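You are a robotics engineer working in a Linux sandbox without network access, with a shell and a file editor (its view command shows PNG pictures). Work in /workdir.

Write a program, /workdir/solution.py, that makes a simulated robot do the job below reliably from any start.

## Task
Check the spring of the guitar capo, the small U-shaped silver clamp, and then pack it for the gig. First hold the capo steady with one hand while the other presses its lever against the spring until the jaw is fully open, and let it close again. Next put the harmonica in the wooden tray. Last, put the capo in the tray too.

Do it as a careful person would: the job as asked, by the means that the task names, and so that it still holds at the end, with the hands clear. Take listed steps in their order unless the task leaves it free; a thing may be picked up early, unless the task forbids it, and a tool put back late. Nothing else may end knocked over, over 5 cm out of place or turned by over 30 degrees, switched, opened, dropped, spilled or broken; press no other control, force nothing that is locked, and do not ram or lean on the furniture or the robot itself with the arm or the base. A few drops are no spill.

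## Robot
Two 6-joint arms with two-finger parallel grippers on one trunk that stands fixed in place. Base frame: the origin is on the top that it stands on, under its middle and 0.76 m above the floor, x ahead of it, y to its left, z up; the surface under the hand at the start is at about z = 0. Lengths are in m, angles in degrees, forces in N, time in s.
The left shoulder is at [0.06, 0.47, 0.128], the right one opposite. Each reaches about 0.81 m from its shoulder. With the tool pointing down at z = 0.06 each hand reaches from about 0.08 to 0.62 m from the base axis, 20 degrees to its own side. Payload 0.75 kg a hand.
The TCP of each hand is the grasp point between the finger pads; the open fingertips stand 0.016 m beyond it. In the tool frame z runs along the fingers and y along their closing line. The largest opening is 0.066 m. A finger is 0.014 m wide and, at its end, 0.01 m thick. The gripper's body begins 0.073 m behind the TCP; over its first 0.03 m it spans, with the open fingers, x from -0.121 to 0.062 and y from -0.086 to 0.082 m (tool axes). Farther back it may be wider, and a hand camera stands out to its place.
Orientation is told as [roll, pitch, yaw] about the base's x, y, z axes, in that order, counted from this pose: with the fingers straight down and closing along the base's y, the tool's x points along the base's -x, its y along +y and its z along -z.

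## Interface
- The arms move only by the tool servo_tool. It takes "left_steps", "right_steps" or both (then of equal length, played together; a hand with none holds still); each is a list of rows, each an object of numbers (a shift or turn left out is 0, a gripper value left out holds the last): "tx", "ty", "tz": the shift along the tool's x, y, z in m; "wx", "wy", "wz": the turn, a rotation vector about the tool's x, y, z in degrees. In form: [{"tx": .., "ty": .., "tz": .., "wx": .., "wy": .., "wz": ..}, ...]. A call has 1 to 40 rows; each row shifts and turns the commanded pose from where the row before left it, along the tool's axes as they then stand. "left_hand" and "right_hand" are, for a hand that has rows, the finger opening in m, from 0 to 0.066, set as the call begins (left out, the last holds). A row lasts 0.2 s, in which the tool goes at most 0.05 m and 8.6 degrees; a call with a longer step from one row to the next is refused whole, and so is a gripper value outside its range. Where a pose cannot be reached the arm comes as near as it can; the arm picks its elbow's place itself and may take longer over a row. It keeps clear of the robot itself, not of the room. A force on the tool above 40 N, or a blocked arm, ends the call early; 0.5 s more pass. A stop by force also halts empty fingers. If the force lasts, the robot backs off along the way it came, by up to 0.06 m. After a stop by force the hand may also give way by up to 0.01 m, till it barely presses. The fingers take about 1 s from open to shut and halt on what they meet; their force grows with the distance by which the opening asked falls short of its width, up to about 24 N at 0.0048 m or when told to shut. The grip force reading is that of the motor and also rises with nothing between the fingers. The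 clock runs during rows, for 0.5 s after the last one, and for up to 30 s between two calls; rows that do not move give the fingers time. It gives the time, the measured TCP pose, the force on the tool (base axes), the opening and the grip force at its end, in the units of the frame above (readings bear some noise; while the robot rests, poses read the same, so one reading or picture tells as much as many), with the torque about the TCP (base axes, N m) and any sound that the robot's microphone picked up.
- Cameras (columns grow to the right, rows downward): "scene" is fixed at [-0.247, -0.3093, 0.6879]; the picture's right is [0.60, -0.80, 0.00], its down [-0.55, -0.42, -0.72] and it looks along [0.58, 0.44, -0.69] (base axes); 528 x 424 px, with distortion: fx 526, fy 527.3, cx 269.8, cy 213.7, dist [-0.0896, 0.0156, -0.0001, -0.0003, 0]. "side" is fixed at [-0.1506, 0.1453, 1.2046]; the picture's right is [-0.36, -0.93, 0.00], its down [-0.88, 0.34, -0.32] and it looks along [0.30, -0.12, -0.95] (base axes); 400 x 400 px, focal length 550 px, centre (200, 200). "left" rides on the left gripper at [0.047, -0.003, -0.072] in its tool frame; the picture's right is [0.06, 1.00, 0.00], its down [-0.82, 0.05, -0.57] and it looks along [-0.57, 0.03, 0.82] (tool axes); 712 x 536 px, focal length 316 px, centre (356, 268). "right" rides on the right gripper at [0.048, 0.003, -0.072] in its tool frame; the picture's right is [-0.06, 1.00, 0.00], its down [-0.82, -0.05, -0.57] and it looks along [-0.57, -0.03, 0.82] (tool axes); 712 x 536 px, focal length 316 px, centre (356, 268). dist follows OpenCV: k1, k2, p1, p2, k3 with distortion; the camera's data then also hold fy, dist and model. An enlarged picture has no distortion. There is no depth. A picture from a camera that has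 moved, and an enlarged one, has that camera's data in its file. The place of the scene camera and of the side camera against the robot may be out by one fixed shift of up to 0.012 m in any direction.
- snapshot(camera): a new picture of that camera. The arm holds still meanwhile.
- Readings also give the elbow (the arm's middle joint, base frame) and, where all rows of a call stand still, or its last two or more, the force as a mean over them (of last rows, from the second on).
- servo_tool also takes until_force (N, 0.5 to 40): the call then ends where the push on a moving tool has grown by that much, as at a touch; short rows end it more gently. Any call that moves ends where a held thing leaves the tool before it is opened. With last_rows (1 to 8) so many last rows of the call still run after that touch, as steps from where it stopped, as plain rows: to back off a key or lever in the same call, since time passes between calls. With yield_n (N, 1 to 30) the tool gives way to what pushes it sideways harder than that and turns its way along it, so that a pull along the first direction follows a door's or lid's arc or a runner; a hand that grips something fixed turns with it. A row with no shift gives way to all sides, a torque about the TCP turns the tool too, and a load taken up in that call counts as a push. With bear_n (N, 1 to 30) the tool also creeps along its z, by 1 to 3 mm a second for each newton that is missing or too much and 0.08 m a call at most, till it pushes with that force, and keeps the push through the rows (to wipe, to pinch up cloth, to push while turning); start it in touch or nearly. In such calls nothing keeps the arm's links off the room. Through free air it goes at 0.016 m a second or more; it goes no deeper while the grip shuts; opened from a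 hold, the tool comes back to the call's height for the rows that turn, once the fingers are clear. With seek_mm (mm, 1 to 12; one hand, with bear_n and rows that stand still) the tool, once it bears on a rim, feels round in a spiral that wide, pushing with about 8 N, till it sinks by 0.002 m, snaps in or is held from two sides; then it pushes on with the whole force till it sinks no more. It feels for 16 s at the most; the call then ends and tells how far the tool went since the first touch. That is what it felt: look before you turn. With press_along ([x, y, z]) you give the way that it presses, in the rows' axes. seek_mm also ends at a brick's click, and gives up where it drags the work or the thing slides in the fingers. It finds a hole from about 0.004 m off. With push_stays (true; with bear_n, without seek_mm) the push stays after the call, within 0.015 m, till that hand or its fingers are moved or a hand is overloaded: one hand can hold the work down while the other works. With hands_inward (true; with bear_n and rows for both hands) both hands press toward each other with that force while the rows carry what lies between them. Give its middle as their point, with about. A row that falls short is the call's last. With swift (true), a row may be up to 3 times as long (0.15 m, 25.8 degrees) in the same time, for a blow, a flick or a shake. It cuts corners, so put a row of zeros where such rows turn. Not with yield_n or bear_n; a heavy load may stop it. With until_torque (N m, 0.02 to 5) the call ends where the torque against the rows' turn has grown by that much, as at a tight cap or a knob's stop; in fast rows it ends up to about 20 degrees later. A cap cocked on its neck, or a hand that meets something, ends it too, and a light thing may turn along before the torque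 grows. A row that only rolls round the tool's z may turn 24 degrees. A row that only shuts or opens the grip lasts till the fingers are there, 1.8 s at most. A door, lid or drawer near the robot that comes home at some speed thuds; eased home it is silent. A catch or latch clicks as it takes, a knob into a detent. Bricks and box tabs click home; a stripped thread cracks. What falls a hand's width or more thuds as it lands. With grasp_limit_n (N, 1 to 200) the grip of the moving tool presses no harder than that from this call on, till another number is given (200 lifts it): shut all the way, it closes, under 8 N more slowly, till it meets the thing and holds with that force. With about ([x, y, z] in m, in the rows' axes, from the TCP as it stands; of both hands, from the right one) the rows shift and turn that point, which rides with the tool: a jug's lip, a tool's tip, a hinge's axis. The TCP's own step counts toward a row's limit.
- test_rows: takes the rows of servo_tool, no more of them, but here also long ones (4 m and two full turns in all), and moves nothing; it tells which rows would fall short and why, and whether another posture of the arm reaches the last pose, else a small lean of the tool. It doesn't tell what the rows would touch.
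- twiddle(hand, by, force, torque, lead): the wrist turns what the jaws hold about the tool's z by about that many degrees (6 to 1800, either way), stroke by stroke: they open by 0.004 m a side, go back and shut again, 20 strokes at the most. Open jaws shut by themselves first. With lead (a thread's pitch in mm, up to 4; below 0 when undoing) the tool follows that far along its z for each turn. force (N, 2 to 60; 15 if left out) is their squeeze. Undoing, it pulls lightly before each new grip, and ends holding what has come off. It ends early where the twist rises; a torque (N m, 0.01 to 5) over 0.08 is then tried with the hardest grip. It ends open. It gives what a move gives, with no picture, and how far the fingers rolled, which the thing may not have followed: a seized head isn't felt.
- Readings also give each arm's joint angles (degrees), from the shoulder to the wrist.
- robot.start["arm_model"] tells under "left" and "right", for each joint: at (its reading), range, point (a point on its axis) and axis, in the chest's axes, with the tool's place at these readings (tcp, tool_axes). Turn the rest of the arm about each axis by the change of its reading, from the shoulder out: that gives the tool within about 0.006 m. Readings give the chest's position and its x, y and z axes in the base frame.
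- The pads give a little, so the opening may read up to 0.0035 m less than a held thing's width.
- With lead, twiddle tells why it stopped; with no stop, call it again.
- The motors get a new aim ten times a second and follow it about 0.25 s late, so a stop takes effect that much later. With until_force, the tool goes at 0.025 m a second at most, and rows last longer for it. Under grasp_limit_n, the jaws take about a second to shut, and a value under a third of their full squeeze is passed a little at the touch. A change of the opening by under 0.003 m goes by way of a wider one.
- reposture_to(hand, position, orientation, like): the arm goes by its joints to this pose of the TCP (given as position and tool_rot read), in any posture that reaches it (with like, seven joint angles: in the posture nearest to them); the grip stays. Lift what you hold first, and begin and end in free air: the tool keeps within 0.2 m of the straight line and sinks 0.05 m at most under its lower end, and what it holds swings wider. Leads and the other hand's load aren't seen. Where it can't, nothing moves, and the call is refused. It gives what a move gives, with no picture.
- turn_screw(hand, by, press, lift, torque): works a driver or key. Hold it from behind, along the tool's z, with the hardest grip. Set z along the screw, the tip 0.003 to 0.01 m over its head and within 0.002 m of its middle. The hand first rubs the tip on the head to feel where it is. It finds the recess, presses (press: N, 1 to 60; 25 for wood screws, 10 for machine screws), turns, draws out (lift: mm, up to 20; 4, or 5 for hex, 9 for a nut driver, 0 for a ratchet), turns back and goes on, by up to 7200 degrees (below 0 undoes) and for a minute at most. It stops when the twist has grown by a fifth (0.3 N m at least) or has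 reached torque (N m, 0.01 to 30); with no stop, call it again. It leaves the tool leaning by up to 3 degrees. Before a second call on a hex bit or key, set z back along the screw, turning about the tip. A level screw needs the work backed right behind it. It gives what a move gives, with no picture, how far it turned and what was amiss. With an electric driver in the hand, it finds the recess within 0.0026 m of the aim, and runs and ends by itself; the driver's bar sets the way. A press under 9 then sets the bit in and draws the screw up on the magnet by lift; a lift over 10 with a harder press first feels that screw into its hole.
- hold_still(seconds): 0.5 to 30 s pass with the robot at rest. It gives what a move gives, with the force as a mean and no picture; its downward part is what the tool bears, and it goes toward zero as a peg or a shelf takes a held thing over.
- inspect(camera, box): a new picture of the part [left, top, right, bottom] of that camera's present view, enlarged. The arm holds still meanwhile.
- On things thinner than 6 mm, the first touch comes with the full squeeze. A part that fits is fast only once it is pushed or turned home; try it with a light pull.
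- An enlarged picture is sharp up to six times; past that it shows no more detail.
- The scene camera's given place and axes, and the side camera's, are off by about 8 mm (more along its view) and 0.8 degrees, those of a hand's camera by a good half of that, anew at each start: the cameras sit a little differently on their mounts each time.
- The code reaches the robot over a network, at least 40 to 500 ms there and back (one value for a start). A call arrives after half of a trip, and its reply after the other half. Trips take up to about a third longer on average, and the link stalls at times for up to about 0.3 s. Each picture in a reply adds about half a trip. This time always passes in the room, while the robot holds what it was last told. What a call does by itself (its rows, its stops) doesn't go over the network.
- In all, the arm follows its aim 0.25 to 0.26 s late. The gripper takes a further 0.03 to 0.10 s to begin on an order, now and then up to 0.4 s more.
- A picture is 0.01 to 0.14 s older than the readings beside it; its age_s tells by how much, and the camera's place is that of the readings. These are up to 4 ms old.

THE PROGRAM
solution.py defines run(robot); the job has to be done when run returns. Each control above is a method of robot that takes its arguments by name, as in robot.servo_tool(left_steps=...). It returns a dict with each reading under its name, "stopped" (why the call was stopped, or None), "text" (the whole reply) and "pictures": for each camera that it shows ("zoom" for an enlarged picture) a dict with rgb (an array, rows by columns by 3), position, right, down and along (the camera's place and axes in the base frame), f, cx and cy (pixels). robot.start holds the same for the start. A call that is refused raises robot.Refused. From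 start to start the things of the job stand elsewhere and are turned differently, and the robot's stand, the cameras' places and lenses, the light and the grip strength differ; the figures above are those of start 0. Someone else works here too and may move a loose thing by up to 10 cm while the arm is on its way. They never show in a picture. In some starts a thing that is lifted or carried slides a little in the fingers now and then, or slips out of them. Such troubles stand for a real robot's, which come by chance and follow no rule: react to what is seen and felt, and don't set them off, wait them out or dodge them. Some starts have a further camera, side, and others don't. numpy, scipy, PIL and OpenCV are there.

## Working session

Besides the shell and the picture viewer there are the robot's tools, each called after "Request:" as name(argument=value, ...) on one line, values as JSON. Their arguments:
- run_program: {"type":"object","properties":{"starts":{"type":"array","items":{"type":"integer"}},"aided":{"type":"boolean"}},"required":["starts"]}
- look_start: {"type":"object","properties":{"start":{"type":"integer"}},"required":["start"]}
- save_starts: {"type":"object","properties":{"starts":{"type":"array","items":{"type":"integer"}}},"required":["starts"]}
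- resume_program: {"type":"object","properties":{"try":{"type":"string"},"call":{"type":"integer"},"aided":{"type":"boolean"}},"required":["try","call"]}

Start 0 reads:
t: 0.0
left_position: [0.337, 0.1094, 0.2306]
left_tool_rot: [0.7, 0.4, 0.0]
left_ft_force: [-1.1, -0.4, -1.4]
left_ft_torque: [-0.01, -0.01, -0.02]
left_opening: 0.0661
left_finger_force: 0.1
left_joint angles: [52.5, 20.4, 0.0, 61.5, 0.0, 98.8, 52.4]
left_elbow: [0.1572, 0.3415, 0.3876]
right_position: [0.3849, -0.1641, 0.1955]
right_tool_rot: [-0.5, 0.5, 0.1]
right_ft_force: [-1.1, -0.5, -0.5]
right_ft_torque: [0.01, -0.04, -0.02]
right_opening: 0.0661
right_finger_force: 0.0
right_joint angles: [43.3, 17.9, 0.0, 72.1, 0.0, 90.7, 43.2]
right_elbow: [0.1684, -0.3735, 0.3946]
chest position: [0.0001, 0.0004, 0.128]
chest axes: [[1.0, 0.0, 0.0], [0.0, 1.0, 0.0], [0.0, 0.0, 1.0]]
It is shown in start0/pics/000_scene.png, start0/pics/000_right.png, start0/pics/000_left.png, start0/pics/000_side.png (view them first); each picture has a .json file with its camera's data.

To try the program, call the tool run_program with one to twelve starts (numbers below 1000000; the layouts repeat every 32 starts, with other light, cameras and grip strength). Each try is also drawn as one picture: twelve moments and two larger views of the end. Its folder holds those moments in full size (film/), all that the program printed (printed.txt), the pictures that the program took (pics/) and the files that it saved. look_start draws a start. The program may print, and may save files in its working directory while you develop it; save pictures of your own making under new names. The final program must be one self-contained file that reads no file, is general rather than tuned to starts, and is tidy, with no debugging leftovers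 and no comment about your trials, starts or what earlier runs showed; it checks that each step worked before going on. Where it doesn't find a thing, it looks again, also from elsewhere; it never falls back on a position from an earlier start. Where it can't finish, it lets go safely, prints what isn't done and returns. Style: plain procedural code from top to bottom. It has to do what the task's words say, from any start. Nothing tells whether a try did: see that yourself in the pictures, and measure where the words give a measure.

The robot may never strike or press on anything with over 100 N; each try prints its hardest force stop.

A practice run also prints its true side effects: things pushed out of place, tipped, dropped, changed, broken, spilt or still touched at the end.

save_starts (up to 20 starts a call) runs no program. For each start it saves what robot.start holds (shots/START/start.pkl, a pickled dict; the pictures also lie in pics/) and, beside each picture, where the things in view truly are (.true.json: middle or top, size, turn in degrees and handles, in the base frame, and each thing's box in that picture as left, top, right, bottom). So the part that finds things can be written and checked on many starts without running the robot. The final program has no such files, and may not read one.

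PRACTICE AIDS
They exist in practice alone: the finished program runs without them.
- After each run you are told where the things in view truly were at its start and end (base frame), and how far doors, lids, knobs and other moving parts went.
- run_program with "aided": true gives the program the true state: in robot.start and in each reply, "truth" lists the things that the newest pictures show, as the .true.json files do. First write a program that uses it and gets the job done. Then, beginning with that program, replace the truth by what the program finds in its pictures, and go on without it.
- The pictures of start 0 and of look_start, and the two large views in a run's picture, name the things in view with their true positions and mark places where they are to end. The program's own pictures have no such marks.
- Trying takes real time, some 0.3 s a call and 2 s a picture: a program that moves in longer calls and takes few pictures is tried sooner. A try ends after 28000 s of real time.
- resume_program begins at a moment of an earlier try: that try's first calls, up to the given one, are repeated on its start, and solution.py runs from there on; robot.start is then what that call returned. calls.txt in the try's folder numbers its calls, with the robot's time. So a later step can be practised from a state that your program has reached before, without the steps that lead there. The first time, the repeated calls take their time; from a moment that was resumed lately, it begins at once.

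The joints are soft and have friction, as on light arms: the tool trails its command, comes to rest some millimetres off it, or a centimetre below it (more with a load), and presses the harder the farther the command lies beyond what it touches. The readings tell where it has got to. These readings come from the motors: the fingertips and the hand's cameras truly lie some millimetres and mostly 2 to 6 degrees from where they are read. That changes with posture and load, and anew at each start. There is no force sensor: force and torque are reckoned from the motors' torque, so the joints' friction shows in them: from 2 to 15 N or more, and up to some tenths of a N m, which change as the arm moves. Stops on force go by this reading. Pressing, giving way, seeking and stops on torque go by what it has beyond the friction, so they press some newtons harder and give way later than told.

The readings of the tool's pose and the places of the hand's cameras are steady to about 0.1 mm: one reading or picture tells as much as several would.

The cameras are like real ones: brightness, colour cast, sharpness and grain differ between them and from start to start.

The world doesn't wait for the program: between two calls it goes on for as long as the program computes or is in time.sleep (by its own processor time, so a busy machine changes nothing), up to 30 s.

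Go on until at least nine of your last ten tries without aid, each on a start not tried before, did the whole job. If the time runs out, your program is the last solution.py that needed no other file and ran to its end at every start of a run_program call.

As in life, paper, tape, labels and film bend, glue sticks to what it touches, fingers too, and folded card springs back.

```bash
cd /workdir; ls -laR . | head -60; for f in start0/pics/*.json; do echo $f; cat $f; echo; done; nproc; free -g; python3 -V; pip list 2>/dev/null
```

```text
.:
total 16
drwxr-xr-x  4 agent agent 4096 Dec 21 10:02 .
drwxr-xr-x 22 root  root  4096 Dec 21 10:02 ..
drwxr-xr-x  2 agent agent 4096 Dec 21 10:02 pics
drwxr-xr-x  3 agent agent 4096 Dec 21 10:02 start0

./pics:
total 8
drwxr-xr-x 2 agent agent 4096 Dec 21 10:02 .
drwxr-xr-x 4 agent agent 4096 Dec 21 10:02 ..

./start0:
total 12
drwxr-xr-x 3 agent agent 4096 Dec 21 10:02 .
drwxr-xr-x 4 agent agent 4096 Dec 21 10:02 ..
drwxr-xr-x 2 agent agent 4096 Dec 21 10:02 pics

./start0/pics:
total 1532
drwxr-xr-x 2 agent agent   4096 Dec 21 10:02 .
drwxr-xr-x 3 agent agent   4096 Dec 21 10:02 ..
-rw-r--r-- 1 agent agent    196 Jan  1  1970 000_left.json
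-rw-r--r-- 1 agent agent 438849 Jan  1  1970 000_left.png
-rw-r--r-- 1 agent agent    200 Jan  1  1970 000_right.json
-rw-r--r-- 1 agent agent 436936 Jan  1  1970 000_right.png
-rw-r--r-- 1 agent agent    279 Jan  1  1970 000_scene.json
-rw-r--r-- 1 agent agent 383687 Jan  1  1970 000_scene.png
-rw-r--r-- 1 agent agent    197 Jan  1  1970 000_side.json
-rw-r--r-- 1 agent agent 278068 Jan  1  1970 000_side.png
start0/pics/000_left.json
{"position": [0.2905, 0.1051, 0.302], "right": [-0.0612, 0.9981, 0.0127], "down": [0.8212, 0.0431, 0.569], "along": [0.5673, 0.0453, -0.8222], "f": 316.0, "cx": 356.0, "cy": 268.0, "age_s": 0.108}
start0/pics/000_right.json
{"position": [0.3385, -0.1606, 0.2672], "right": [0.0569, 0.9984, -0.0085], "down": [0.8221, -0.042, 0.5679], "along": [0.5666, -0.0393, -0.8231], "f": 316.0, "cx": 356.0, "cy": 268.0, "age_s": 0.104}
start0/pics/000_scene.json
{"position": [-0.247, -0.3093, 0.6879], "right": [0.6044, -0.7967, 0.0], "down": [-0.5489, -0.4163, -0.7249], "along": [0.5775, 0.4381, -0.6889], "f": 526.0, "cx": 269.8, "cy": 213.7, "fy": 527.3, "dist": [-0.0896, 0.0156, -0.0001, -0.0003, 0], "model": "radial", "age_s": 0.115}
start0/pics/000_side.json
{"position": [-0.1506, 0.1453, 1.2046], "right": [-0.358, -0.9337, 0.0], "down": [-0.884, 0.339, -0.3218], "along": [0.3005, -0.1152, -0.9468], "f": 549.5, "cx": 200.0, "cy": 200.0, "age_s": 0.107}
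2
               total        used        free      shared  buff/cache   available
Mem:               3           0           3           0           0           3
Swap:              0           0           0
Python 3.13.15
```

View /workdir/start0/pics/000_scene.png

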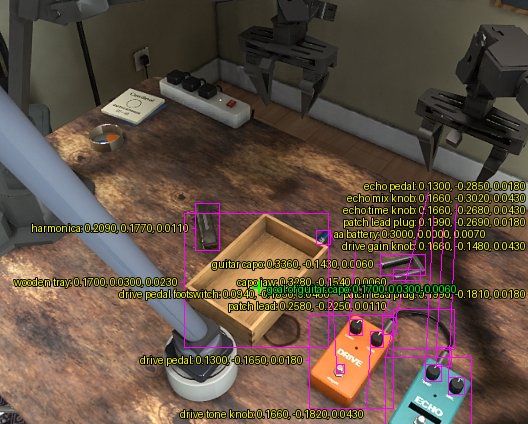

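View /workdir/start0/pics/000_right.png

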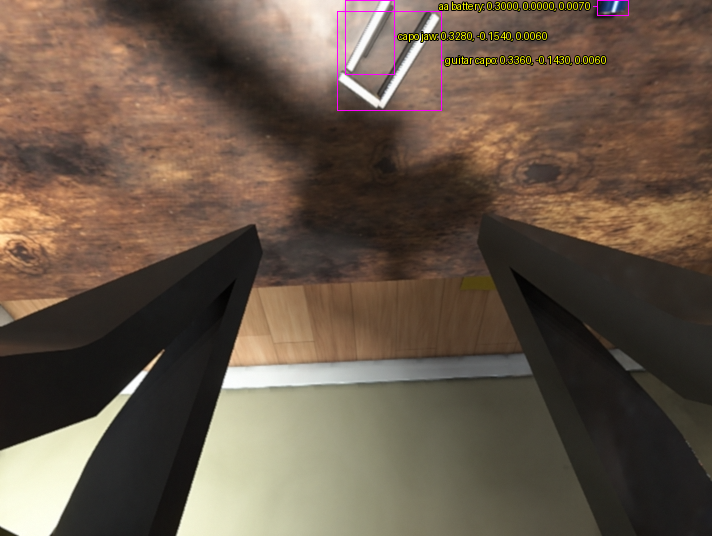

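View /workdir/start0/pics/000_left.png

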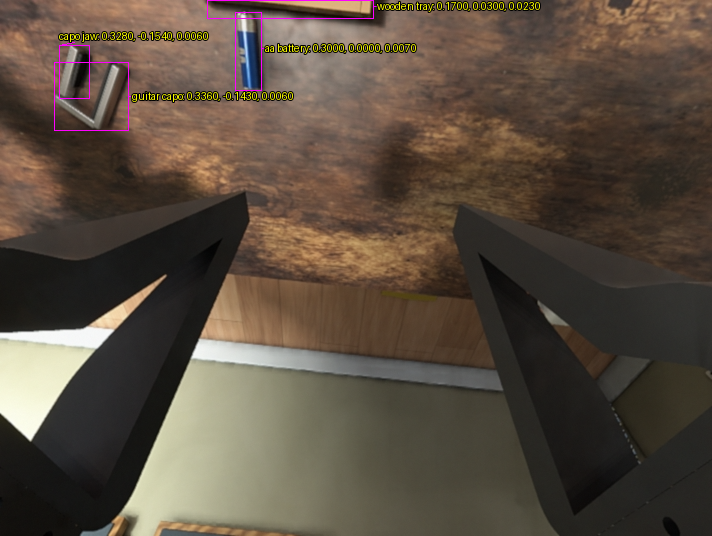

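View /workdir/start0/pics/000_side.png

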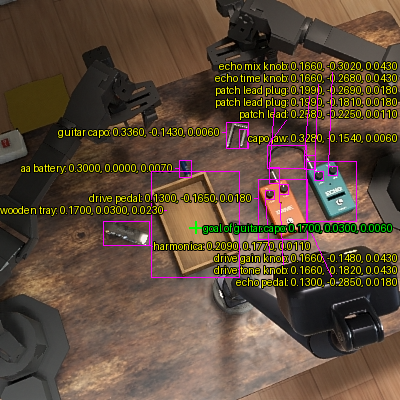

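Request:
save_starts(starts=[0,1,2,3,4,5,6,7,8,9,10,11,12,13,14,15,16,17,18,19])

```text
shots/0: start.pkl, pics/000_scene.true.json, pics/000_right.true.json, pics/000_left.true.json, pics/000_side.true.json
shots/1: start.pkl, pics/000_scene.true.json, pics/000_right.true.json, pics/000_left.true.json, pics/000_side.true.json
shots/2: start.pkl, pics/000_scene.true.json, pics/000_right.true.json, pics/000_left.true.json, pics/000_side.true.json
shots/3: start.pkl, pics/000_scene.true.json, pics/000_right.true.json, pics/000_left.true.json, pics/000_side.true.json
shots/4: start.pkl, pics/000_scene.true.json, pics/000_right.true.json, pics/000_left.true.json, pics/000_side.true.json
shots/5: start.pkl, pics/000_scene.true.json, pics/000_right.true.json, pics/000_left.true.json, pics/000_side.true.json
shots/6: start.pkl, pics/000_scene.true.json, pics/000_right.true.json, pics/000_left.true.json, pics/000_side.true.json
shots/7: start.pkl, pics/000_scene.true.json, pics/000_right.true.json, pics/000_left.true.json, pics/000_side.true.json
shots/8: start.pkl, pics/000_scene.true.json, pics/000_right.true.json, pics/000_left.true.json, pics/000_side.true.json
shots/9: start.pkl, pics/000_scene.true.json, pics/000_right.true.json, pics/000_left.true.json, pics/000_side.true.json
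shots/10: start.pkl, pics/000_scene.true.json, pics/000_right.true.json, pics/000_left.true.json, pics/000_side.true.json
shots/11: start.pkl, pics/000_scene.true.json, pics/000_right.true.json, pics/000_left.true.json, pics/000_side.true.json
shots/12: start.pkl, pics/000_scene.true.json, pics/000_right.true.json, pics/000_left.true.json, pics/000_side.true.json
shots/13: start.pkl, pics/000_scene.true.json, pics/000_right.true.json, pics/000_left.true.json, pics/000_side.true.json
shots/14: start.pkl, pics/000_scene.true.json, pics/000_right.true.json, pics/000_left.true.json, pics/000_side.true.json
shots/15: start.pkl, pics/000_scene.true.json, pics/000_right.true.json, pics/000_left.true.json, pics/000_side.true.json
shots/16: start.pkl, pics/000_scene.true.json, pics/000_right.true.json, pics/000_left.true.json, pics/000_side.true.json
shots/17: start.pkl, pics/000_scene.true.json, pics/000_right.true.json, pics/000_left.true.json, pics/000_side.true.json
shots/18: start.pkl, pics/000_scene.true.json, pics/000_right.true.json, pics/000_left.true.json, pics/000_side.true.json
shots/19: start.pkl, pics/000_scene.true.json, pics/000_right.true.json, pics/000_left.true.json, pics/000_side.true.json
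```

```bash
cd /workdir; python3 -c "
import numpy, scipy, cv2, PIL
print(numpy.__version__, scipy.__version__, cv2.__version__, PIL.__version__)
import importlib
for m in ['torch','sklearn','skimage','matplotlib','numba','mujoco','jax','tensorflow']:
    try:
        importlib.import_module(m); print(m,'ok')
    except Exception as e: print(m,'no')
"; which gcc g++ cc clang
```

```text
2.3.5 1.16.1 4.12.0 12.3.0
torch no
sklearn no
skimage no
matplotlib no
numba no
mujoco ok
jax no
tensorflow nowhich: no gcc in (/usr/local/sbin:/usr/local/bin:/usr/sbin:/usr/bin:/sbin:/bin)
which: no g++ in (/usr/local/sbin:/usr/local/bin:/usr/sbin:/usr/bin:/sbin:/bin)
which: no cc in (/usr/local/sbin:/usr/local/bin:/usr/sbin:/usr/bin:/sbin:/bin)
which: no clang in (/usr/local/sbin:/usr/local/bin:/usr/sbin:/usr/bin:/sbin:/bin)
```

```bash
cd /workdir; ls -R shots/0; cat shots/0/pics/000_scene.true.json; echo; cat shots/0/pics/000_right.true.json; python3 -c "
import pickle, pprint
s=pickle.load(open('shots/0/start.pkl','rb'))
for k,v in s.items():
    if k=='pictures':
        for c,p in v.items(): print(c,{a:(b if a!='rgb' else b.shape) for a,b in p.items()})
    else: print(k, ':', v)
"
```

```text
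shots/0:
pics
start.pkl

shots/0/pics:
000_left.json
000_left.png
000_left.true.json
000_right.json
000_right.png
000_right.true.json
000_scene.json
000_scene.png
000_scene.true.json
000_side.json
000_side.png
000_side.true.json
{"time_s": 0.0, "things": [{"name": "guitar capo", "centre": [0.336, -0.143, 0.006], "size": [0.066, 0.039, 0.012], "yaw": -36.0, "tilt": 0, "foot_top_z": [0.0, 0.012], "box": [380, 254, 425, 275]}, {"name": "capo jaw", "centre": [0.328, -0.154, 0.006], "moves": "turns", "axis": [0.0, 0.0, 1.0], "pivot": [0.349, -0.171, 0.006], "now": -0.0, "shut_open": [0.0, 25.0], "box": [393, 269, 420, 280]}, {"name": "harmonica", "centre": [0.209, 0.177, 0.011], "size": [0.102, 0.028, 0.021], "yaw": 50.0, "tilt": 0, "foot_top_z": [0.0, 0.021], "box": [195, 203, 219, 250]}, {"name": "wooden tray", "top": [0.17, 0.03, 0.006], "size": [0.18, 0.11], "yaw": 0.0}, {"name": "patch lead", "centre": [0.258, -0.225, 0.011], "corners": [[0.258, -0.191, 0.012], [0.231, -0.181, 0.018], [0.231, -0.269, 0.018], [0.258, -0.259, 0.012]], "top_z": 0.018, "box": [393, 309, 454, 349]}, {"name": "aa battery", "centre": [0.3, 0.0, 0.007], "size": [0.05, 0.014, 0.015], "yaw": 0.0, "tilt": 0, "foot_top_z": [0.0, 0.015], "box": [316, 230, 330, 244]}, {"name": "patch lead plug", "centre": [0.199, -0.181, 0.018], "size": [0.013, 0.013, 0.062], "yaw": -90.0, "tilt": 90, "foot_top_z": [0.012, 0.024], "box": [382, 317, 396, 334]}, {"name": "drive gain knob", "centre": [0.166, -0.148, 0.043], "handles": [[0.166, -0.148, 0.044]], "moves": "turns", "axis": [0.0, 0.0, -1.0], "pivot": [0.166, -0.148, 0.036], "now": 135.0, "shut_open": [0.0, 270.0], "box": [349, 319, 362, 335]}, {"name": "drive tone knob", "centre": [0.166, -0.182, 0.043], "handles": [[0.166, -0.182, 0.044]], "moves": "turns",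 "axis": [0.0, 0.0, -1.0], "pivot": [0.166, -0.182, 0.036], "now": 135.0, "shut_open": [0.0, 270.0], "box": [370, 331, 383, 347]}, {"name": "patch lead plug", "centre": [0.199, -0.269, 0.018], "size": [0.013, 0.013, 0.062], "yaw": -90.0, "tilt": 90, "foot_top_z": [0.012, 0.024], "box": [436, 347, 451, 366]}, {"name": "wooden tray", "centre": [0.17, 0.03, 0.023], "size": [0.2, 0.13, 0.045], "yaw": 0.0, "tilt": 0, "foot_top_z": [0.0, 0.045], "box": [184, 213, 328, 347]}, {"name": "echo time knob", "centre": [0.166, -0.268, 0.043], "handles": [[0.166, -0.268, 0.044]], "moves": "turns", "axis": [0.0, 0.0, -1.0], "pivot": [0.166, -0.268, 0.036], "now": 135.0, "shut_open": [0.0, 270.0], "box": [425, 364, 441, 381]}, {"name": "echo mix knob", "centre": [0.166, -0.302, 0.043], "handles": [[0.166, -0.302, 0.044]], "moves": "turns", "axis": [0.0, 0.0, -1.0], "pivot": [0.166, -0.302, 0.036], "now": 135.0, "shut_open": [0.0, 270.0], "box": [448, 377, 464, 394]}, {"name": "drive pedal", "centre": [0.13, -0.165, 0.018], "size": [0.066, 0.036, 0.12], "yaw": -90.0, "tilt": 90, "foot_top_z": [0.0, 0.036], "box": [309, 315, 393, 408]}, {"name": "drive pedal footswitch", "centre": [0.094, -0.165, 0.046], "handles": [[0.094, -0.165, 0.05]], "moves": "slides", "axis": [0.0, 0.0, -1.0], "now": -0.0, "shut_open": [0.0, 0.002], "box": [336, 364, 344, 373]}, {"name": "echo pedal", "centre": [0.13, -0.285, 0.018], "size": [0.066, 0.036, 0.12], "yaw": -90.0, "tilt": 90, "foot_top_z": [0.0, 0.036], "box": [385, 357, 471, 436]}]}
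{"time_s": 0.0, "things": [{"name": "guitar capo", "centre": [0.336, -0.143, 0.006], "size": [0.066, 0.039, 0.012], "yaw": -36.0, "tilt": 0, "foot_top_z": [0.0, 0.012], "box": [337, 11, 441, 110]}, {"name": "capo jaw", "centre": [0.328, -0.154, 0.006], "moves": "turns", "axis": [0.0, 0.0, 1.0], "pivot": [0.349, -0.171, 0.006], "now": -0.0, "shut_open": [0.0, 25.0], "box": [345, 0, 394, 74]}, {"name": "harmonica", "centre": [0.209, 0.177, 0.011], "size": [0.102, 0.028, 0.021], "yaw": 50.0, "tilt": 0, "foot_top_z": [0.0, 0.021]}, {"name": "wooden tray", "top": [0.17, 0.03, 0.006], "size": [0.18, 0.11], "yaw": 0.0}, {"name": "patch lead", "centre": [0.258, -0.225, 0.011], "corners": [[0.258, -0.191, 0.012], [0.231, -0.181, 0.018], [0.231, -0.269, 0.018], [0.258, -0.259, 0.012]], "top_z": 0.018}, {"name": "aa battery", "centre": [0.3, 0.0, 0.007], "size": [0.05, 0.014, 0.015], "yaw": 0.0, "tilt": 0, "foot_top_z": [0.0, 0.015], "box": [597, 0, 628, 15]}, {"name": "patch lead plug", "centre": [0.199, -0.181, 0.018], "size": [0.013, 0.013, 0.062], "yaw": -90.0, "tilt": 90, "foot_top_z": [0.012, 0.024]}, {"name": "drive gain knob", "centre": [0.166, -0.148, 0.043], "handles": [[0.166, -0.148, 0.044]], "moves": "turns", "axis": [0.0, 0.0, -1.0], "pivot": [0.166, -0.148, 0.036], "now": 135.0, "shut_open": [0.0, 270.0]}, {"name": "drive tone knob", "centre": [0.166, -0.182, 0.043], "handles": [[0.166, -0.182, 0.044]], "moves": "turns", "axis": [0.0, 0.0, -1.0], "pivot": [0.166, -0.182, 0.036], "now": 135.0, "shut_open": [0.0, 270.0]}, {"name": "patch lead plug", "centre": [0.199, -0.269, 0.018], "size": [0.013, 0.013, 0.062], "yaw": -90.0, "tilt": 90, "foot_top_z": [0.012, 0.024]}, {"name": "wooden tray", "centre": [0.17, 0.03, 0.023], "size": [0.2, 0.13, 0.045], "yaw": 0.0, "tilt":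 0, "foot_top_z": [0.0, 0.045]}, {"name": "echo time knob", "centre": [0.166, -0.268, 0.043], "handles": [[0.166, -0.268, 0.044]], "moves": "turns", "axis": [0.0, 0.0, -1.0], "pivot": [0.166, -0.268, 0.036], "now": 135.0, "shut_open": [0.0, 270.0]}, {"name": "echo mix knob", "centre": [0.166, -0.302, 0.043], "handles": [[0.166, -0.302, 0.044]], "moves": "turns", "axis": [0.0, 0.0, -1.0], "pivot": [0.166, -0.302, 0.036], "now": 135.0, "shut_open": [0.0, 270.0]}, {"name": "drive pedal", "centre": [0.13, -0.165, 0.018], "size": [0.066, 0.036, 0.12], "yaw": -90.0, "tilt": 90, "foot_top_z": [0.0, 0.036]}, {"name": "drive pedal footswitch", "centre": [0.094, -0.165, 0.046], "handles": [[0.094, -0.165, 0.05]], "moves": "slides", "axis": [0.0, 0.0, -1.0], "now": -0.0, "shut_open": [0.0, 0.002]}, {"name": "echo pedal", "centre": [0.13, -0.285, 0.018], "size": [0.066, 0.036, 0.12], "yaw": -90.0, "tilt": 90, "foot_top_z": [0.0, 0.036]}]}stopped : None
text : t: 0.0
left_position: [0.337, 0.1094, 0.2306]
left_tool_rot: [0.7, 0.4, 0.0]
left_ft_force: [-1.1, -0.4, -1.4]
left_ft_torque: [-0.01, -0.01, -0.02]
left_opening: 0.0661
left_finger_force: 0.1
left_joint angles: [52.5, 20.4, 0.0, 61.5, 0.0, 98.8, 52.4]
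left_elbow: [0.1572, 0.3415, 0.3876]
right_position: [0.3849, -0.1641, 0.1955]
right_tool_rot: [-0.5, 0.5, 0.1]
right_ft_force: [-1.1, -0.5, -0.5]
right_ft_torque: [0.01, -0.04, -0.02]
right_opening: 0.0661
right_finger_force: 0.0
right_joint angles: [43.3, 17.9, 0.0, 72.1, 0.0, 90.7, 43.2]
right_elbow: [0.1684, -0.3735, 0.3946]
chest position: [0.0001, 0.0004, 0.128]
chest axes: [[1.0, 0.0, 0.0], [0.0, 1.0, 0.0], [0.0, 0.0, 1.0]]
t : 0.0
left_position : [0.337, 0.1094, 0.2306]
left_tool_rot : [0.7, 0.4, 0.0]
left_ft_force : [-1.1, -0.4, -1.4]
left_ft_torque : [-0.01, -0.01, -0.02]
left_opening : 0.0661
left_finger_force : 0.1
left_joint angles : [52.5, 20.4, 0.0, 61.5, 0.0, 98.8, 52.4]
left_elbow : [0.1572, 0.3415, 0.3876]
right_position : [0.3849, -0.1641, 0.1955]
right_tool_rot : [-0.5, 0.5, 0.1]
right_ft_force : [-1.1, -0.5, -0.5]
right_ft_torque : [0.01, -0.04, -0.02]
right_opening : 0.0661
right_finger_force : 0.0
right_joint angles : [43.3, 17.9, 0.0, 72.1, 0.0, 90.7, 43.2]
right_elbow : [0.1684, -0.3735, 0.3946]
chest position : [0.0001, 0.0004, 0.128]
chest axes : [[1.0, 0.0, 0.0], [0.0, 1.0, 0.0], [0.0, 0.0, 1.0]]
scene {'position': array([-0.247 , -0.3093,  0.6879]), 'right': array([ 0.6044, -0.7967,  0.    ]), 'down': array([-0.5489, -0.4163, -0.7249]), 'along': array([ 0.5775,  0.4381, -0.6889]), 'f': 526.0, 'cx': 269.8, 'cy': 213.7, 'fy': 527.3, 'dist': array([-0.0896,  0.0156, -0.0001, -0.0003,  0.    ]), 'model': 'radial', 'age_s': 0.115, 'rgb': (424, 528, 3)}
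right {'position': array([ 0.3385, -0.1606,  0.2672]), 'right': array([ 0.0569,  0.9984, -0.0085]), 'down': array([ 0.8221, -0.042 ,  0.5679]), 'along': array([ 0.5666, -0.0393, -0.8231]), 'f': 316.0, 'cx': 356.0, 'cy': 268.0, 'age_s': 0.104, 'rgb': (536, 712, 3)}
left {'position': array([0.2905, 0.1051, 0.302 ]), 'right': array([-0.0612,  0.9981,  0.0127]), 'down': array([0.8212, 0.0431, 0.569 ]), 'along': array([ 0.5673,  0.0453, -0.8222]), 'f': 316.0, 'cx': 356.0, 'cy': 268.0, 'age_s': 0.108, 'rgb': (536, 712, 3)}
side {'position': array([-0.1506,  0.1453,  1.2046]), 'right': array([-0.358 , -0.9337,  0.    ]), 'down': array([-0.884 ,  0.339 , -0.3218]), 'along': array([ 0.3005, -0.1152, -0.9468]), 'f': 549.5, 'cx': 200.0, 'cy': 200.0, 'age_s': 0.107, 'rgb': (400, 400, 3)}
arm_model : {'left': {'at': [52.49, 20.44, 0.0, 61.53, -0.04, 98.84, 52.41], 'range': [[-175.0, 175.0], [-104.0, 70.0], [0.0, 0.0], [2.0, 178.0], [-175.0, 175.0], [-105.0, 126.0], [-175.0, 175.0]], 'point': [[0.06, 0.47, -0.048], [0.06, 0.47, 0.0], [0.06, 0.47, 0.0], [0.1578, 0.3426, 0.2603], [0.2784, 0.1855, 0.2883], [0.3387, 0.107, 0.3022], [0.3378, 0.1082, 0.1975]], 'axis': [[0.0, 0.0, -1.0], [0.7932, 0.6089, 0.0], [0.0, 0.0, 0.0], [0.7932, 0.6089, 0.0], [-0.603, 0.7855, -0.1396], [0.7932, 0.609, 0.0007], [0.008, -0.0117, 0.9999]], 'slides': [False, False, False, False, False, False, False], 'tcp': [0.3371, 0.1093, 0.1025], 'tool_axes': [[-1.0, 0.0004, 0.0073], [0.0005, 0.9999, 0.0117], [-0.0072, 0.0117, -0.9999]]}, 'right': {'at': [43.29, 17.92, 0.0, 72.09, 0.02, 90.73, 43.17], 'range': [[-175.0, 175.0], [-104.0, 70.0], [0.0, 0.0], [2.0, 178.0], [-175.0, 175.0], [-105.0, 126.0], [-175.0, 175.0]], 'point': [[0.06, -0.47, -0.048], [0.06, -0.47, 0.0], [0.06, -0.47, 0.0], [0.1684, -0.3679, 0.2672],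 [0.314, -0.2307, 0.2671], [0.3868, -0.1622, 0.2671], [0.3858, -0.1631, 0.1624]], 'axis': [[0.0, 0.0, 1.0], [-0.6857, 0.7279, 0.0], [0.0, 0.0, 0.0], [-0.6857, 0.7279, 0.0], [0.7279, 0.6857, -0.0001], [-0.6857, 0.7279, 0.0003], [-0.0096, -0.0086, -0.9999]], 'slides': [False, False, False, False, False, False, False], 'tcp': [0.385, -0.1639, 0.0674], 'tool_axes': [[-1.0, -0.0013, 0.0088], [-0.0014, 1.0, -0.0086], [-0.0088, -0.0086, -0.9999]]}}
```

```bash
cd /workdir; cat > summ.py <<'E'
import json,glob,pickle,sys,os
for s in sorted(map(int,os.listdir('shots'))):
    st=pickle.load(open(f'shots/{s}/start.pkl','rb'))
    th=json.load(open(f'shots/{s}/pics/000_scene.true.json'))['things']
    d={}
    for t in th:
        if 'centre' in t: d.setdefault(t['name'],t)
    c=d['guitar capo'];j=d['capo jaw'];h=d['harmonica'];t=d['wooden tray']
    print(s,list(st['pictures']),st['pictures']['scene']['position'],st['pictures']['scene']['rgb'].shape)
    print('   capo',c['centre'],c['size'],c['yaw'],'jaw',j['centre'],j['pivot'],j['axis'],j['shut_open'],'harm',h['centre'],h['size'],h['yaw'],'tray',t['centre'],t['size'],t['yaw'])
    print('   ',{k:v['centre'][:2] for k,v in d.items() if k not in('guitar capo','capo jaw','harmonica','wooden tray') and 'knob' not in k and 'plug' not in k and 'switch' not in k})
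E
python3 summ.py
python3 - <<'E'
import cv2,numpy as np,os
for cam,name in(('scene','m_scene'),('side','m_side')):
  for k in range(2):
    ims=[]
    for s in range(k*10,k*10+10):
        p=f'/workdir/shots/{s}/pics/000_{cam}.png'
        im=cv2.imread(p) if os.path.exists(p) else np.zeros((400,400,3),np.uint8)
        im=cv2.resize(im,(500,400)); cv2.putText(im,str(s),(5,25),0,1,(0,255,255),2); ims.append(im)
    while len(ims)<12: ims.append(np.zeros_like(ims[0]))
    cv2.imwrite(f'/workdir/pics/{name}{k}.jpg',np.vstack([np.hstack(ims[i:i+4]) for i in range(0,12,4)]))
E
```

```text
0 ['scene', 'right', 'left', 'side'] [-0.247  -0.3093  0.6879] (424, 528, 3)
   capo [0.336, -0.143, 0.006] [0.066, 0.039, 0.012] -36.0 jaw [0.328, -0.154, 0.006] [0.349, -0.171, 0.006] [0.0, 0.0, 1.0] [0.0, 25.0] harm [0.209, 0.177, 0.011] [0.102, 0.028, 0.021] 50.0 tray [0.17, 0.03, 0.023] [0.2, 0.13, 0.045] 0.0
    {'patch lead': [0.258, -0.225], 'aa battery': [0.3, 0.0], 'drive pedal': [0.13, -0.165], 'echo pedal': [0.13, -0.285]}
1 ['scene', 'right', 'left', 'side'] [-0.3127  0.6036  1.0316] (424, 528, 3)
   capo [0.468, -0.086, 0.006] [0.066, 0.039, 0.012] 108.0 jaw [0.481, -0.082, 0.006] [0.474, -0.056, 0.006] [0.0, 0.0, 1.0] [0.0, 25.0] harm [0.155, 0.224, 0.011] [0.102, 0.028, 0.021] 52.0 tray [0.22, 0.03, 0.023] [0.2, 0.13, 0.045] 0.0
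    {'patch lead': [0.308, -0.225], 'drive pedal': [0.18, -0.165], 'aa battery': [0.35, 0.0], 'echo pedal': [0.18, -0.285]}
2 ['scene', 'right', 'left', 'side'] [-0.326   0.474   0.6685] (424, 528, 3)
   capo [0.446, -0.025, 0.006] [0.066, 0.039, 0.012] 103.0 jaw [0.46, -0.022, 0.006] [0.455, 0.005, 0.006] [0.0, 0.0, 1.0] [0.0, 25.0] harm [0.159, 0.352, 0.011] [0.102, 0.028, 0.021] -70.0 tray [0.22, 0.08, 0.023] [0.2, 0.13, 0.045] 0.0
    {'aa battery': [0.35, 0.05], 'drive pedal': [0.18, -0.115], 'patch lead': [0.308, -0.175]}
3 ['scene', 'right', 'left', 'side'] [-0.3437  0.7411  0.9488] (424, 528, 3)
   capo [0.445, -0.07, 0.006] [0.066, 0.039, 0.012] 54.0 jaw [0.456, -0.079, 0.006] [0.473, -0.058, 0.006] [0.0, 0.0, 1.0] [0.0, 25.0] harm [0.165, 0.334, 0.011] [0.102, 0.028, 0.021] 173.0 tray [0.17, 0.08, 0.023] [0.2, 0.13, 0.045] 0.0
    {'patch lead': [0.258, -0.175], 'aa battery': [0.3, 0.05], 'drive pedal': [0.13, -0.115], 'echo pedal': [0.13, -0.235]}Traceback (most recent call last):
  File "/workdir/summ.py", line 8, in <module>
    c=d['guitar capo'];j=d['capo jaw'];h=d['harmonica'];t=d['wooden tray']
                                                          ~^^^^^^^^^^^^^^^
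KeyError: 'wooden tray'
```

View /workdir/pics/m_scene0.jpg

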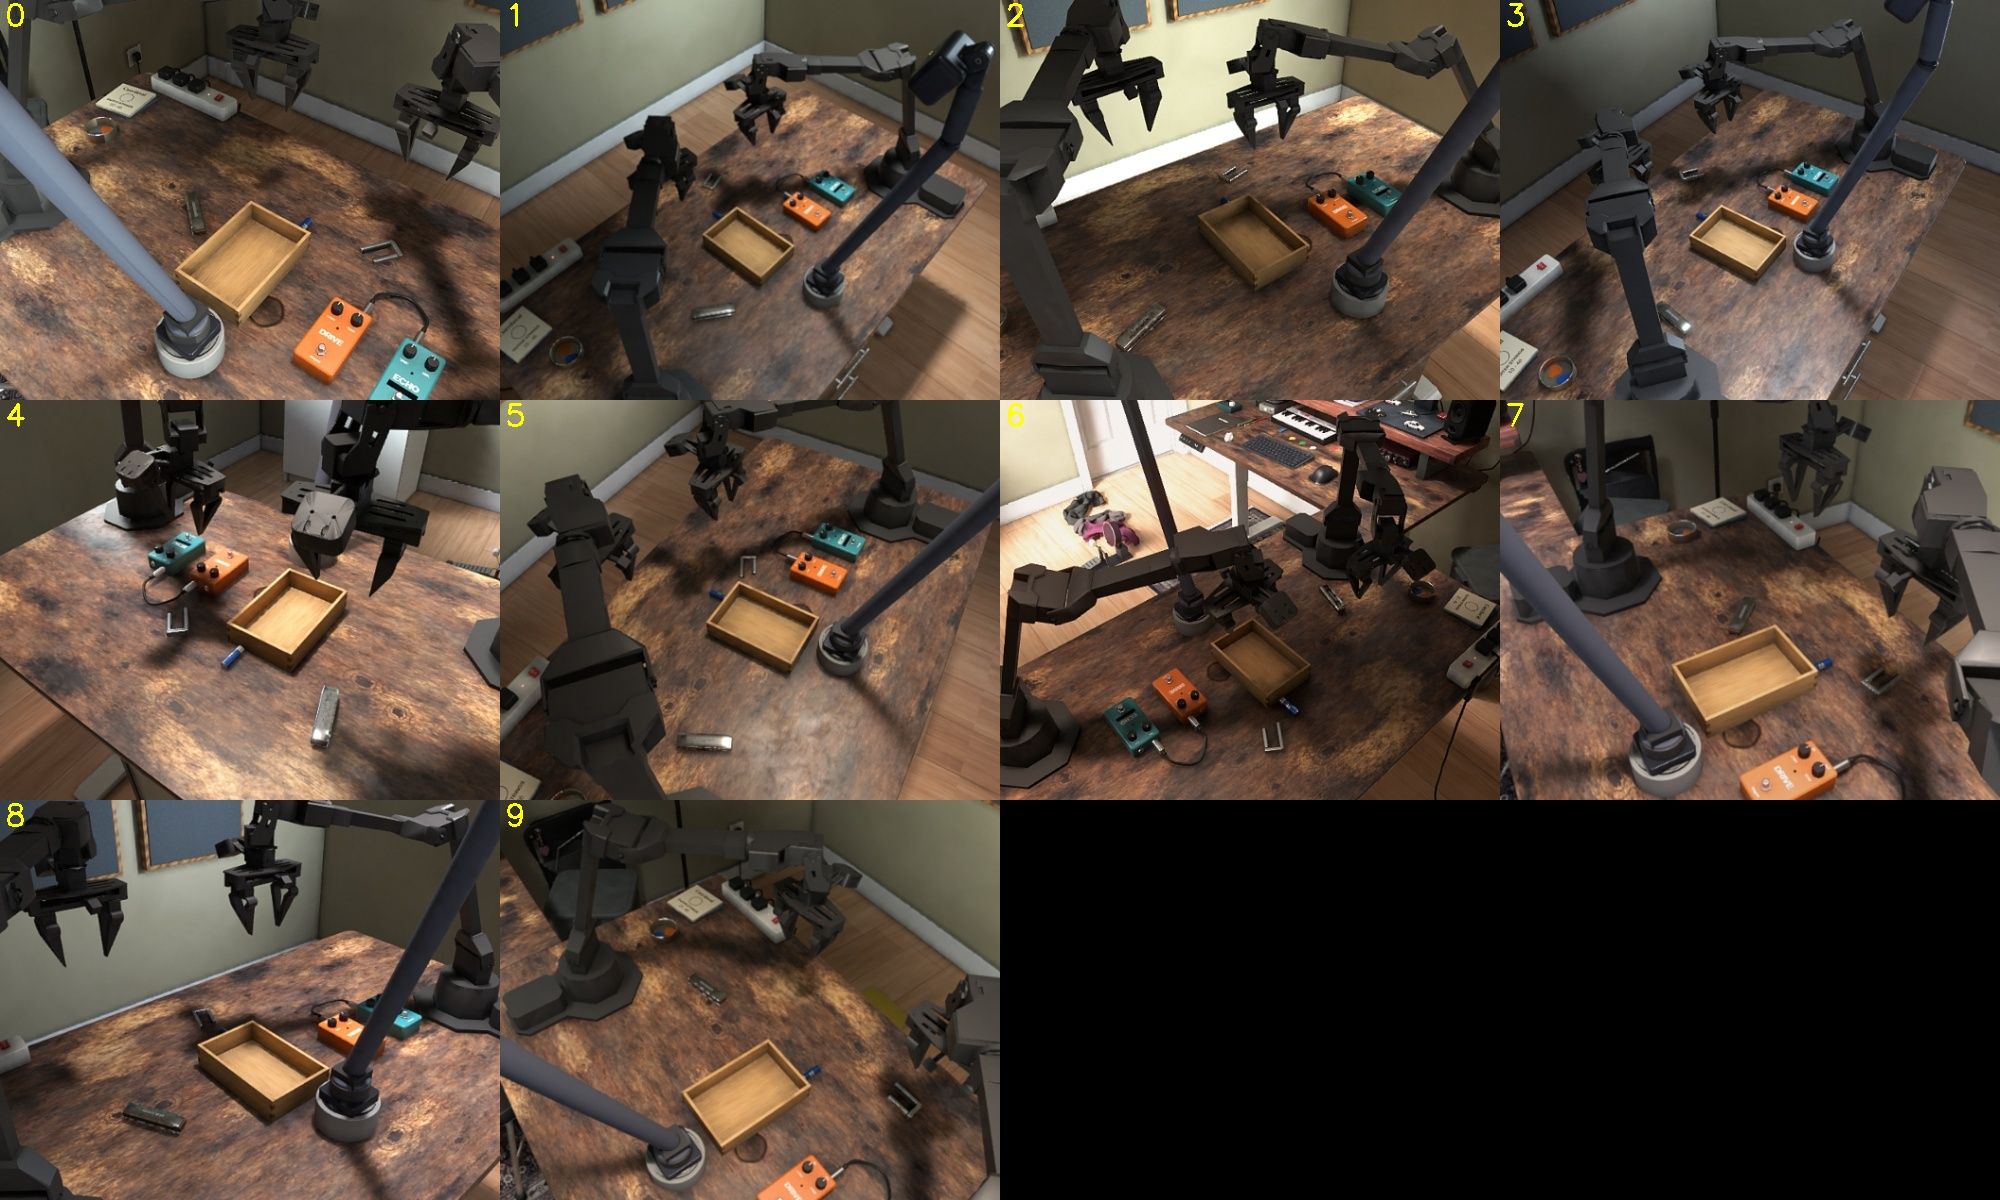

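Request:
save_starts(starts=[20,21,22,23,24,25,26,27,28,29,30,31])

```text
shots/20: start.pkl, pics/000_scene.true.json, pics/000_right.true.json, pics/000_left.true.json, pics/000_side.true.json
shots/21: start.pkl, pics/000_scene.true.json, pics/000_right.true.json, pics/000_left.true.json, pics/000_side.true.json
shots/22: start.pkl, pics/000_scene.true.json, pics/000_right.true.json, pics/000_left.true.json, pics/000_side.true.json
shots/23: start.pkl, pics/000_scene.true.json, pics/000_right.true.json, pics/000_left.true.json, pics/000_side.true.json
shots/24: start.pkl, pics/000_scene.true.json, pics/000_right.true.json, pics/000_left.true.json, pics/000_side.true.json
shots/25: start.pkl, pics/000_scene.true.json, pics/000_right.true.json, pics/000_left.true.json, pics/000_side.true.json
shots/26: start.pkl, pics/000_scene.true.json, pics/000_right.true.json, pics/000_left.true.json, pics/000_side.true.json
shots/27: start.pkl, pics/000_scene.true.json, pics/000_right.true.json, pics/000_left.true.json, pics/000_side.true.json
shots/28: start.pkl, pics/000_scene.true.json, pics/000_right.true.json, pics/000_left.true.json, pics/000_side.true.json
shots/29: start.pkl, pics/000_scene.true.json, pics/000_right.true.json, pics/000_left.true.json, pics/000_side.true.json
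shots/30: start.pkl, pics/000_scene.true.json, pics/000_right.true.json, pics/000_left.true.json, pics/000_side.true.json
shots/31: start.pkl, pics/000_scene.true.json, pics/000_right.true.json, pics/000_left.true.json, pics/000_side.true.json
```

```bash
cd /workdir; cat > summ.py <<'E'
import json,glob,pickle,sys,os
for s in sorted(map(int,os.listdir('shots'))):
    st=pickle.load(open(f'shots/{s}/start.pkl','rb'))
    d={}
    for f in glob.glob(f'shots/{s}/pics/*.true.json'):
      for t in json.load(open(f))['things']:
        if 'centre' in t: d.setdefault(t['name'],t)
    def g(n,*ks):
        return [d[n][k] if k!='centre' else d[n][k][:2] for k in ks] if n in d else None
    print(s,'side' in st['pictures'],'capo',g('guitar capo','centre','yaw'),'harm',g('harmonica','centre','yaw'),'tray',g('wooden tray','centre','yaw'),'bat',g('aa battery','centre'),'lead',g('patch lead','centre'), d['guitar capo']['size'], d['guitar capo']['foot_top_z'],set(d)-{'guitar capo','capo jaw','harmonica','wooden tray','aa battery','patch lead','patch lead plug','drive pedal','echo pedal','drive gain knob','drive tone knob','echo time knob','echo mix knob','drive pedal footswitch'})
E
python3 summ.py
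```

```text
0 True capo [[0.336, -0.143], -36.0] harm [[0.209, 0.177], 50.0] tray [[0.17, 0.03], 0.0] bat [[0.3, 0.0]] lead [[0.258, -0.225]] [0.066, 0.039, 0.012] [0.0, 0.012] set()
1 True capo [[0.468, -0.086], 108.0] harm [[0.155, 0.224], 52.0] tray [[0.22, 0.03], 0.0] bat [[0.35, 0.0]] lead [[0.308, -0.225]] [0.066, 0.039, 0.012] [0.0, 0.012] {'power strip switch'}
2 True capo [[0.446, -0.025], 103.0] harm [[0.159, 0.352], -70.0] tray [[0.22, 0.08], 0.0] bat [[0.35, 0.05]] lead [[0.308, -0.175]] [0.066, 0.039, 0.012] [0.0, 0.012] {'echo pedal footswitch'}
3 True capo [[0.445, -0.07], 54.0] harm [[0.165, 0.334], 173.0] tray [[0.17, 0.08], 0.0] bat [[0.3, 0.05]] lead [[0.258, -0.175]] [0.066, 0.039, 0.012] [0.0, 0.012] {'power strip switch'}
4 True capo [[0.337, -0.09], 43.0] harm [[0.368, 0.236], 19.0] tray None bat [[0.35, 0.05]] lead [[0.308, -0.175]] [0.066, 0.039, 0.012] [0.0, 0.012] {'echo pedal footswitch'}
5 True capo [[0.29, -0.111], -60.0] harm [[0.139, 0.301], -152.0] tray [[0.17, 0.03], 0.0] bat [[0.3, 0.0]] lead [[0.258, -0.225]] [0.066, 0.039, 0.012] [0.0, 0.012] {'power strip switch'}
6 True capo [[0.384, -0.078], -34.0] harm [[0.178, 0.319], -17.0] tray [[0.22, 0.03], 0.0] bat [[0.35, 0.0]] lead [[0.308, -0.225]] [0.066, 0.039, 0.012] [0.0, 0.012] {'power strip switch'}
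7 True capo [[0.374, -0.029], -170.0] harm [[0.249, 0.231], -137.0] tray [[0.17, 0.08], 0.0] bat [[0.3, 0.05]] lead [[0.258, -0.175]] [0.066, 0.039, 0.012] [0.0, 0.012] {'power strip switch'}
8 True capo [[0.388, -0.003], -19.0] harm [[0.19, 0.235], 30.0] tray [[0.17, 0.03], 0.0] bat [[0.3, 0.0]] lead [[0.258, -0.225]] [0.066, 0.039, 0.012] [0.0, 0.012] {'power strip switch'}
9 True capo [[0.408, -0.151], -87.0] harm [[0.257, 0.301], 102.0] tray [[0.17, 0.03], 0.0] bat [[0.3, 0.0]] lead [[0.258, -0.225]] [0.066, 0.039, 0.012] [0.0, 0.012] {'power strip switch'}
10 True capo [[0.393, -0.214], -124.0] harm [[0.278, 0.258], 58.0] tray [[0.17, 0.03], 0.0] bat [[0.3, 0.0]] lead [[0.258, -0.225]] [0.066, 0.039, 0.012] [0.0, 0.012] {'power strip switch'}
11 True capo [[0.284, -0.117], 111.0] harm [[0.235, 0.306], 108.0] tray [[0.17, 0.03], 0.0] bat [[0.3, 0.0]] lead [[0.258, -0.225]] [0.066, 0.039, 0.012] [0.0, 0.012] set()
12 True capo [[0.418, -0.18], -119.0] harm [[0.096, 0.249], -54.0] tray [[0.17, 0.03], 0.0] bat [[0.3, 0.0]] lead [[0.258, -0.225]] [0.066, 0.039, 0.012] [0.0, 0.012] {'power strip switch'}
13 True capo [[0.385, -0.005], -126.0] harm [[0.24, 0.355], 117.0] tray [[0.17, 0.08], 0.0] bat [[0.3, 0.05]] lead [[0.258, -0.175]] [0.066, 0.039, 0.012] [0.0, 0.012] {'power strip switch'}
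14 True capo [[0.284, -0.05], -115.0] harm [[0.099, 0.277], 134.0] tray [[0.17, 0.08], 0.0] bat [[0.3, 0.05]] lead [[0.258, -0.175]] [0.066, 0.039, 0.012] [0.0, 0.012] set()
15 True capo [[0.328, -0.237], 34.0] harm [[0.177, 0.209], -48.0] tray [[0.17, 0.03], 0.0] bat [[0.3, 0.0]] lead [[0.258, -0.225]] [0.066, 0.039, 0.012] [0.0, 0.012] set()
16 True capo [[0.358, 0.004], -12.0] harm [[0.168, 0.273], 73.0] tray [[0.17, 0.08], 0.0] bat [[0.3, 0.05]] lead [[0.258, -0.175]] [0.066, 0.039, 0.012] [0.0, 0.012] {'power strip switch'}
17 True capo [[0.399, 0.004], -113.0] harm [[0.256, 0.232], 151.0] tray [[0.17, 0.03], 0.0] bat [[0.3, 0.0]] lead [[0.258, -0.225]] [0.066, 0.039, 0.012] [0.0, 0.012] {'guitar pick', 'power strip switch'}
18 True capo [[0.374, -0.214], -61.0] harm [[0.248, 0.129], -8.0] tray [[0.17, 0.03], 0.0] bat [[0.3, 0.0]] lead [[0.258, -0.225]] [0.066, 0.039, 0.012] [0.0, 0.012] set()
19 True capo [[0.387, -0.183], 82.0] harm [[0.237, 0.384], 99.0] tray [[0.22, 0.08], 0.0] bat [[0.35, 0.05]] lead [[0.308, -0.175]] [0.066, 0.039, 0.012] [0.0, 0.012] {'echo pedal footswitch'}
20 True capo [[0.388, -0.054], 63.0] harm [[0.288, 0.238], -130.0] tray [[0.17, 0.03], 0.0] bat [[0.3, 0.0]] lead [[0.258, -0.225]] [0.066, 0.039, 0.012] [0.0, 0.012] {'power strip switch'}
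21 True capo [[0.427, -0.24], -14.0] harm [[0.174, 0.23], 53.0] tray [[0.22, 0.03], 0.0] bat [[0.35, 0.0]] lead [[0.308, -0.225]] [0.066, 0.039, 0.012] [0.0, 0.012] {'echo pedal footswitch'}
22 True capo [[0.384, -0.153], -1.0] harm [[0.228, 0.314], -129.0] tray [[0.17, 0.08], 0.0] bat [[0.3, 0.05]] lead [[0.258, -0.175]] [0.066, 0.039, 0.012] [0.0, 0.012] set()
23 True capo [[0.491, -0.06], 160.0] harm [[0.307, 0.154], -19.0] tray [[0.22, 0.03], 0.0] bat [[0.35, 0.0]] lead [[0.308, -0.225]] [0.066, 0.039, 0.012] [0.0, 0.012] {'power strip switch'}
24 True capo [[0.385, -0.229], -138.0] harm [[0.197, 0.268], -81.0] tray [[0.22, -0.02], 0.0] bat [[0.35, -0.05]] lead [[0.308, -0.275]] [0.066, 0.039, 0.012] [0.0, 0.012] {'echo pedal footswitch'}
25 True capo [[0.386, -0.172], 108.0] harm [[0.345, 0.161], -11.0] tray [[0.22, 0.03], 0.0] bat [[0.35, 0.0]] lead [[0.308, -0.225]] [0.066, 0.039, 0.012] [0.0, 0.012] {'echo pedal footswitch'}
26 True capo [[0.355, -0.1], 169.0] harm [[0.299, 0.302], 82.0] tray [[0.17, 0.03], 0.0] bat [[0.3, 0.0]] lead [[0.258, -0.225]] [0.066, 0.039, 0.012] [0.0, 0.012] {'power strip switch'}
27 True capo [[0.424, -0.167], 146.0] harm [[0.259, 0.17], 88.0] tray [[0.22, -0.02], 0.0] bat [[0.35, -0.05]] lead [[0.308, -0.275]] [0.066, 0.039, 0.012] [0.0, 0.012] {'echo pedal footswitch'}
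28 True capo [[0.357, -0.061], -59.0] harm [[0.194, 0.294], -4.0] tray [[0.17, 0.08], 0.0] bat [[0.3, 0.05]] lead [[0.258, -0.175]] [0.066, 0.039, 0.012] [0.0, 0.012] set()
29 True capo [[0.3, -0.121], 28.0] harm [[0.176, 0.252], 0.0] tray [[0.17, 0.03], 0.0] bat [[0.3, 0.0]] lead [[0.258, -0.225]] [0.066, 0.039, 0.012] [0.0, 0.012] set()
30 True capo [[0.327, -0.183], -102.0] harm [[0.172, 0.276], -17.0] tray [[0.17, 0.03], 0.0] bat [[0.3, 0.0]] lead [[0.258, -0.225]] [0.066, 0.039, 0.012] [0.0, 0.012] {'power strip switch'}
31 True capo [[0.362, -0.129], 92.0] harm [[0.238, 0.194], 135.0] tray [[0.17, 0.03], 0.0] bat [[0.3, 0.0]] lead [[0.258, -0.225]] [0.066, 0.039, 0.012] [0.0, 0.012] set()
```

```bash
cd /workdir; mkdir -p dev; cat > dev/base.py <<'E'
import numpy as np, cv2, pickle
from scipy.spatial.transform import Rotation as Rot
np.set_printoptions(precision=4, suppress=True, linewidth=200)
R0 = np.diag([-1.0, 1.0, -1.0])
S = {}
def rpy(r, p, y):
    return Rot.from_euler('xyz', [r, p, y], degrees=True).as_matrix() @ R0
def pose(hand):
    r = S['last']
    return np.array(r[hand + '_position']), rpy(*r[hand + '_tool_rot'])
def rows_between(p0, Ra, p1, Rb, n):
    rv = Rot.from_matrix(Ra.T @ Rb).as_rotvec()
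    rows = []
    for i in range(n):
        Ri = Ra @ Rot.from_rotvec(rv * i / n).as_matrix()
        t = Ri.T @ (p1 - p0) / n
        w = np.degrees(rv) / n
        rows.append(dict(tx=float(t[0]), ty=float(t[1]), tz=float(t[2]), wx=float(w[0]), wy=float(w[1]), wz=float(w[2])))
    return rows
def show(r, hands=('left', 'right')):
    for h in hands:
        print('  ', h, 't=%.1f' % r['t'], r[h + '_position'], r[h + '_tool_rot'], 'F', r[h + '_ft_force'], 'open', r[h + '_opening'], r[h + '_finger_force'], 'q', r[h + '_joint angles'], r['stopped'])
def go(robot, hand, p, R=None, step=0.03, turn=7, opening=None, **kw):
    p0, Ra = pose(hand)
    if R is None: R = Ra
    p = np.array(p, float)
    n = int(max(1, np.ceil(np.linalg.norm(p - p0) / step), np.ceil(np.degrees(Rot.from_matrix(Ra.T @ R).magnitude()) / turn)))
    a = {hand + '_steps': rows_between(p0, Ra, p, R, n)}
    if opening is not None: a[hand + '_hand'] = opening
    r = robot.servo_tool(**a, **kw)
    S['last'] = r
    print('go', hand, p, n); show(r, [hand])
    return r
def thing(r, name):
    t = r['truth']
    if isinstance(t, dict): t = t['things']
    for x in t:
        if x['name'] == name and 'centre' in x: return x
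def proj(pic, P):
    d = np.asarray(P, float) - pic['position']
    z = d @ pic['along']
    return np.stack([pic['cx'] + pic['f'] * (d @ pic['right']) / z, pic['cy'] + pic['f'] * (d @ pic['down']) / z], -1)
E
cat > dev/p1.py <<'E'
def run(robot):
    S['last'] = robot.start
    print(type(robot.start['truth']), [m for m in dir(robot) if not m.startswith('_')])
    c = thing(robot.start, 'guitar capo'); C = np.array(c['centre']); print(c)
    r = go(robot, 'right', C + [0.0, 0, 0.08], rpy(0, 0, 0))
    print(r['text']); print(r.keys(), list(r['pictures']))
    r = go(robot, 'right', C + [0.0, 0, 0.08], rpy(0, 0, 0))
    r = go(robot, 'right', C + [0.0, 0, 0.08], rpy(0, 0, 0))
    for P, R in ((C + [0.0, 0, 0.05], rpy(0, 0, 0)), (C + [0.02, 0, 0.05], rpy(0, 35, 0)), (C + [0.0, 0, 0.04], rpy(0, 0, 54)), (C + [0.0, 0, 0.04], rpy(0, 0, -36))):
        r = go(robot, 'right', P, R)
        r = robot.snapshot(camera='right'); print(r['text']); print(r.keys())
        u, v = proj(r['pictures']['right'], C)
        print(u, v)
        z = robot.inspect(camera='right', box=[int(max(u - 110, 0)), int(max(v - 110, 0)), int(u + 110), int(v + 110)])
        print(z['text']); print({k: (v if k != 'rgb' else v.shape) for k, v in z['pictures']['zoom'].items()})
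E
cat dev/base.py dev/p1.py > solution.py
```

```text
(no output)
```

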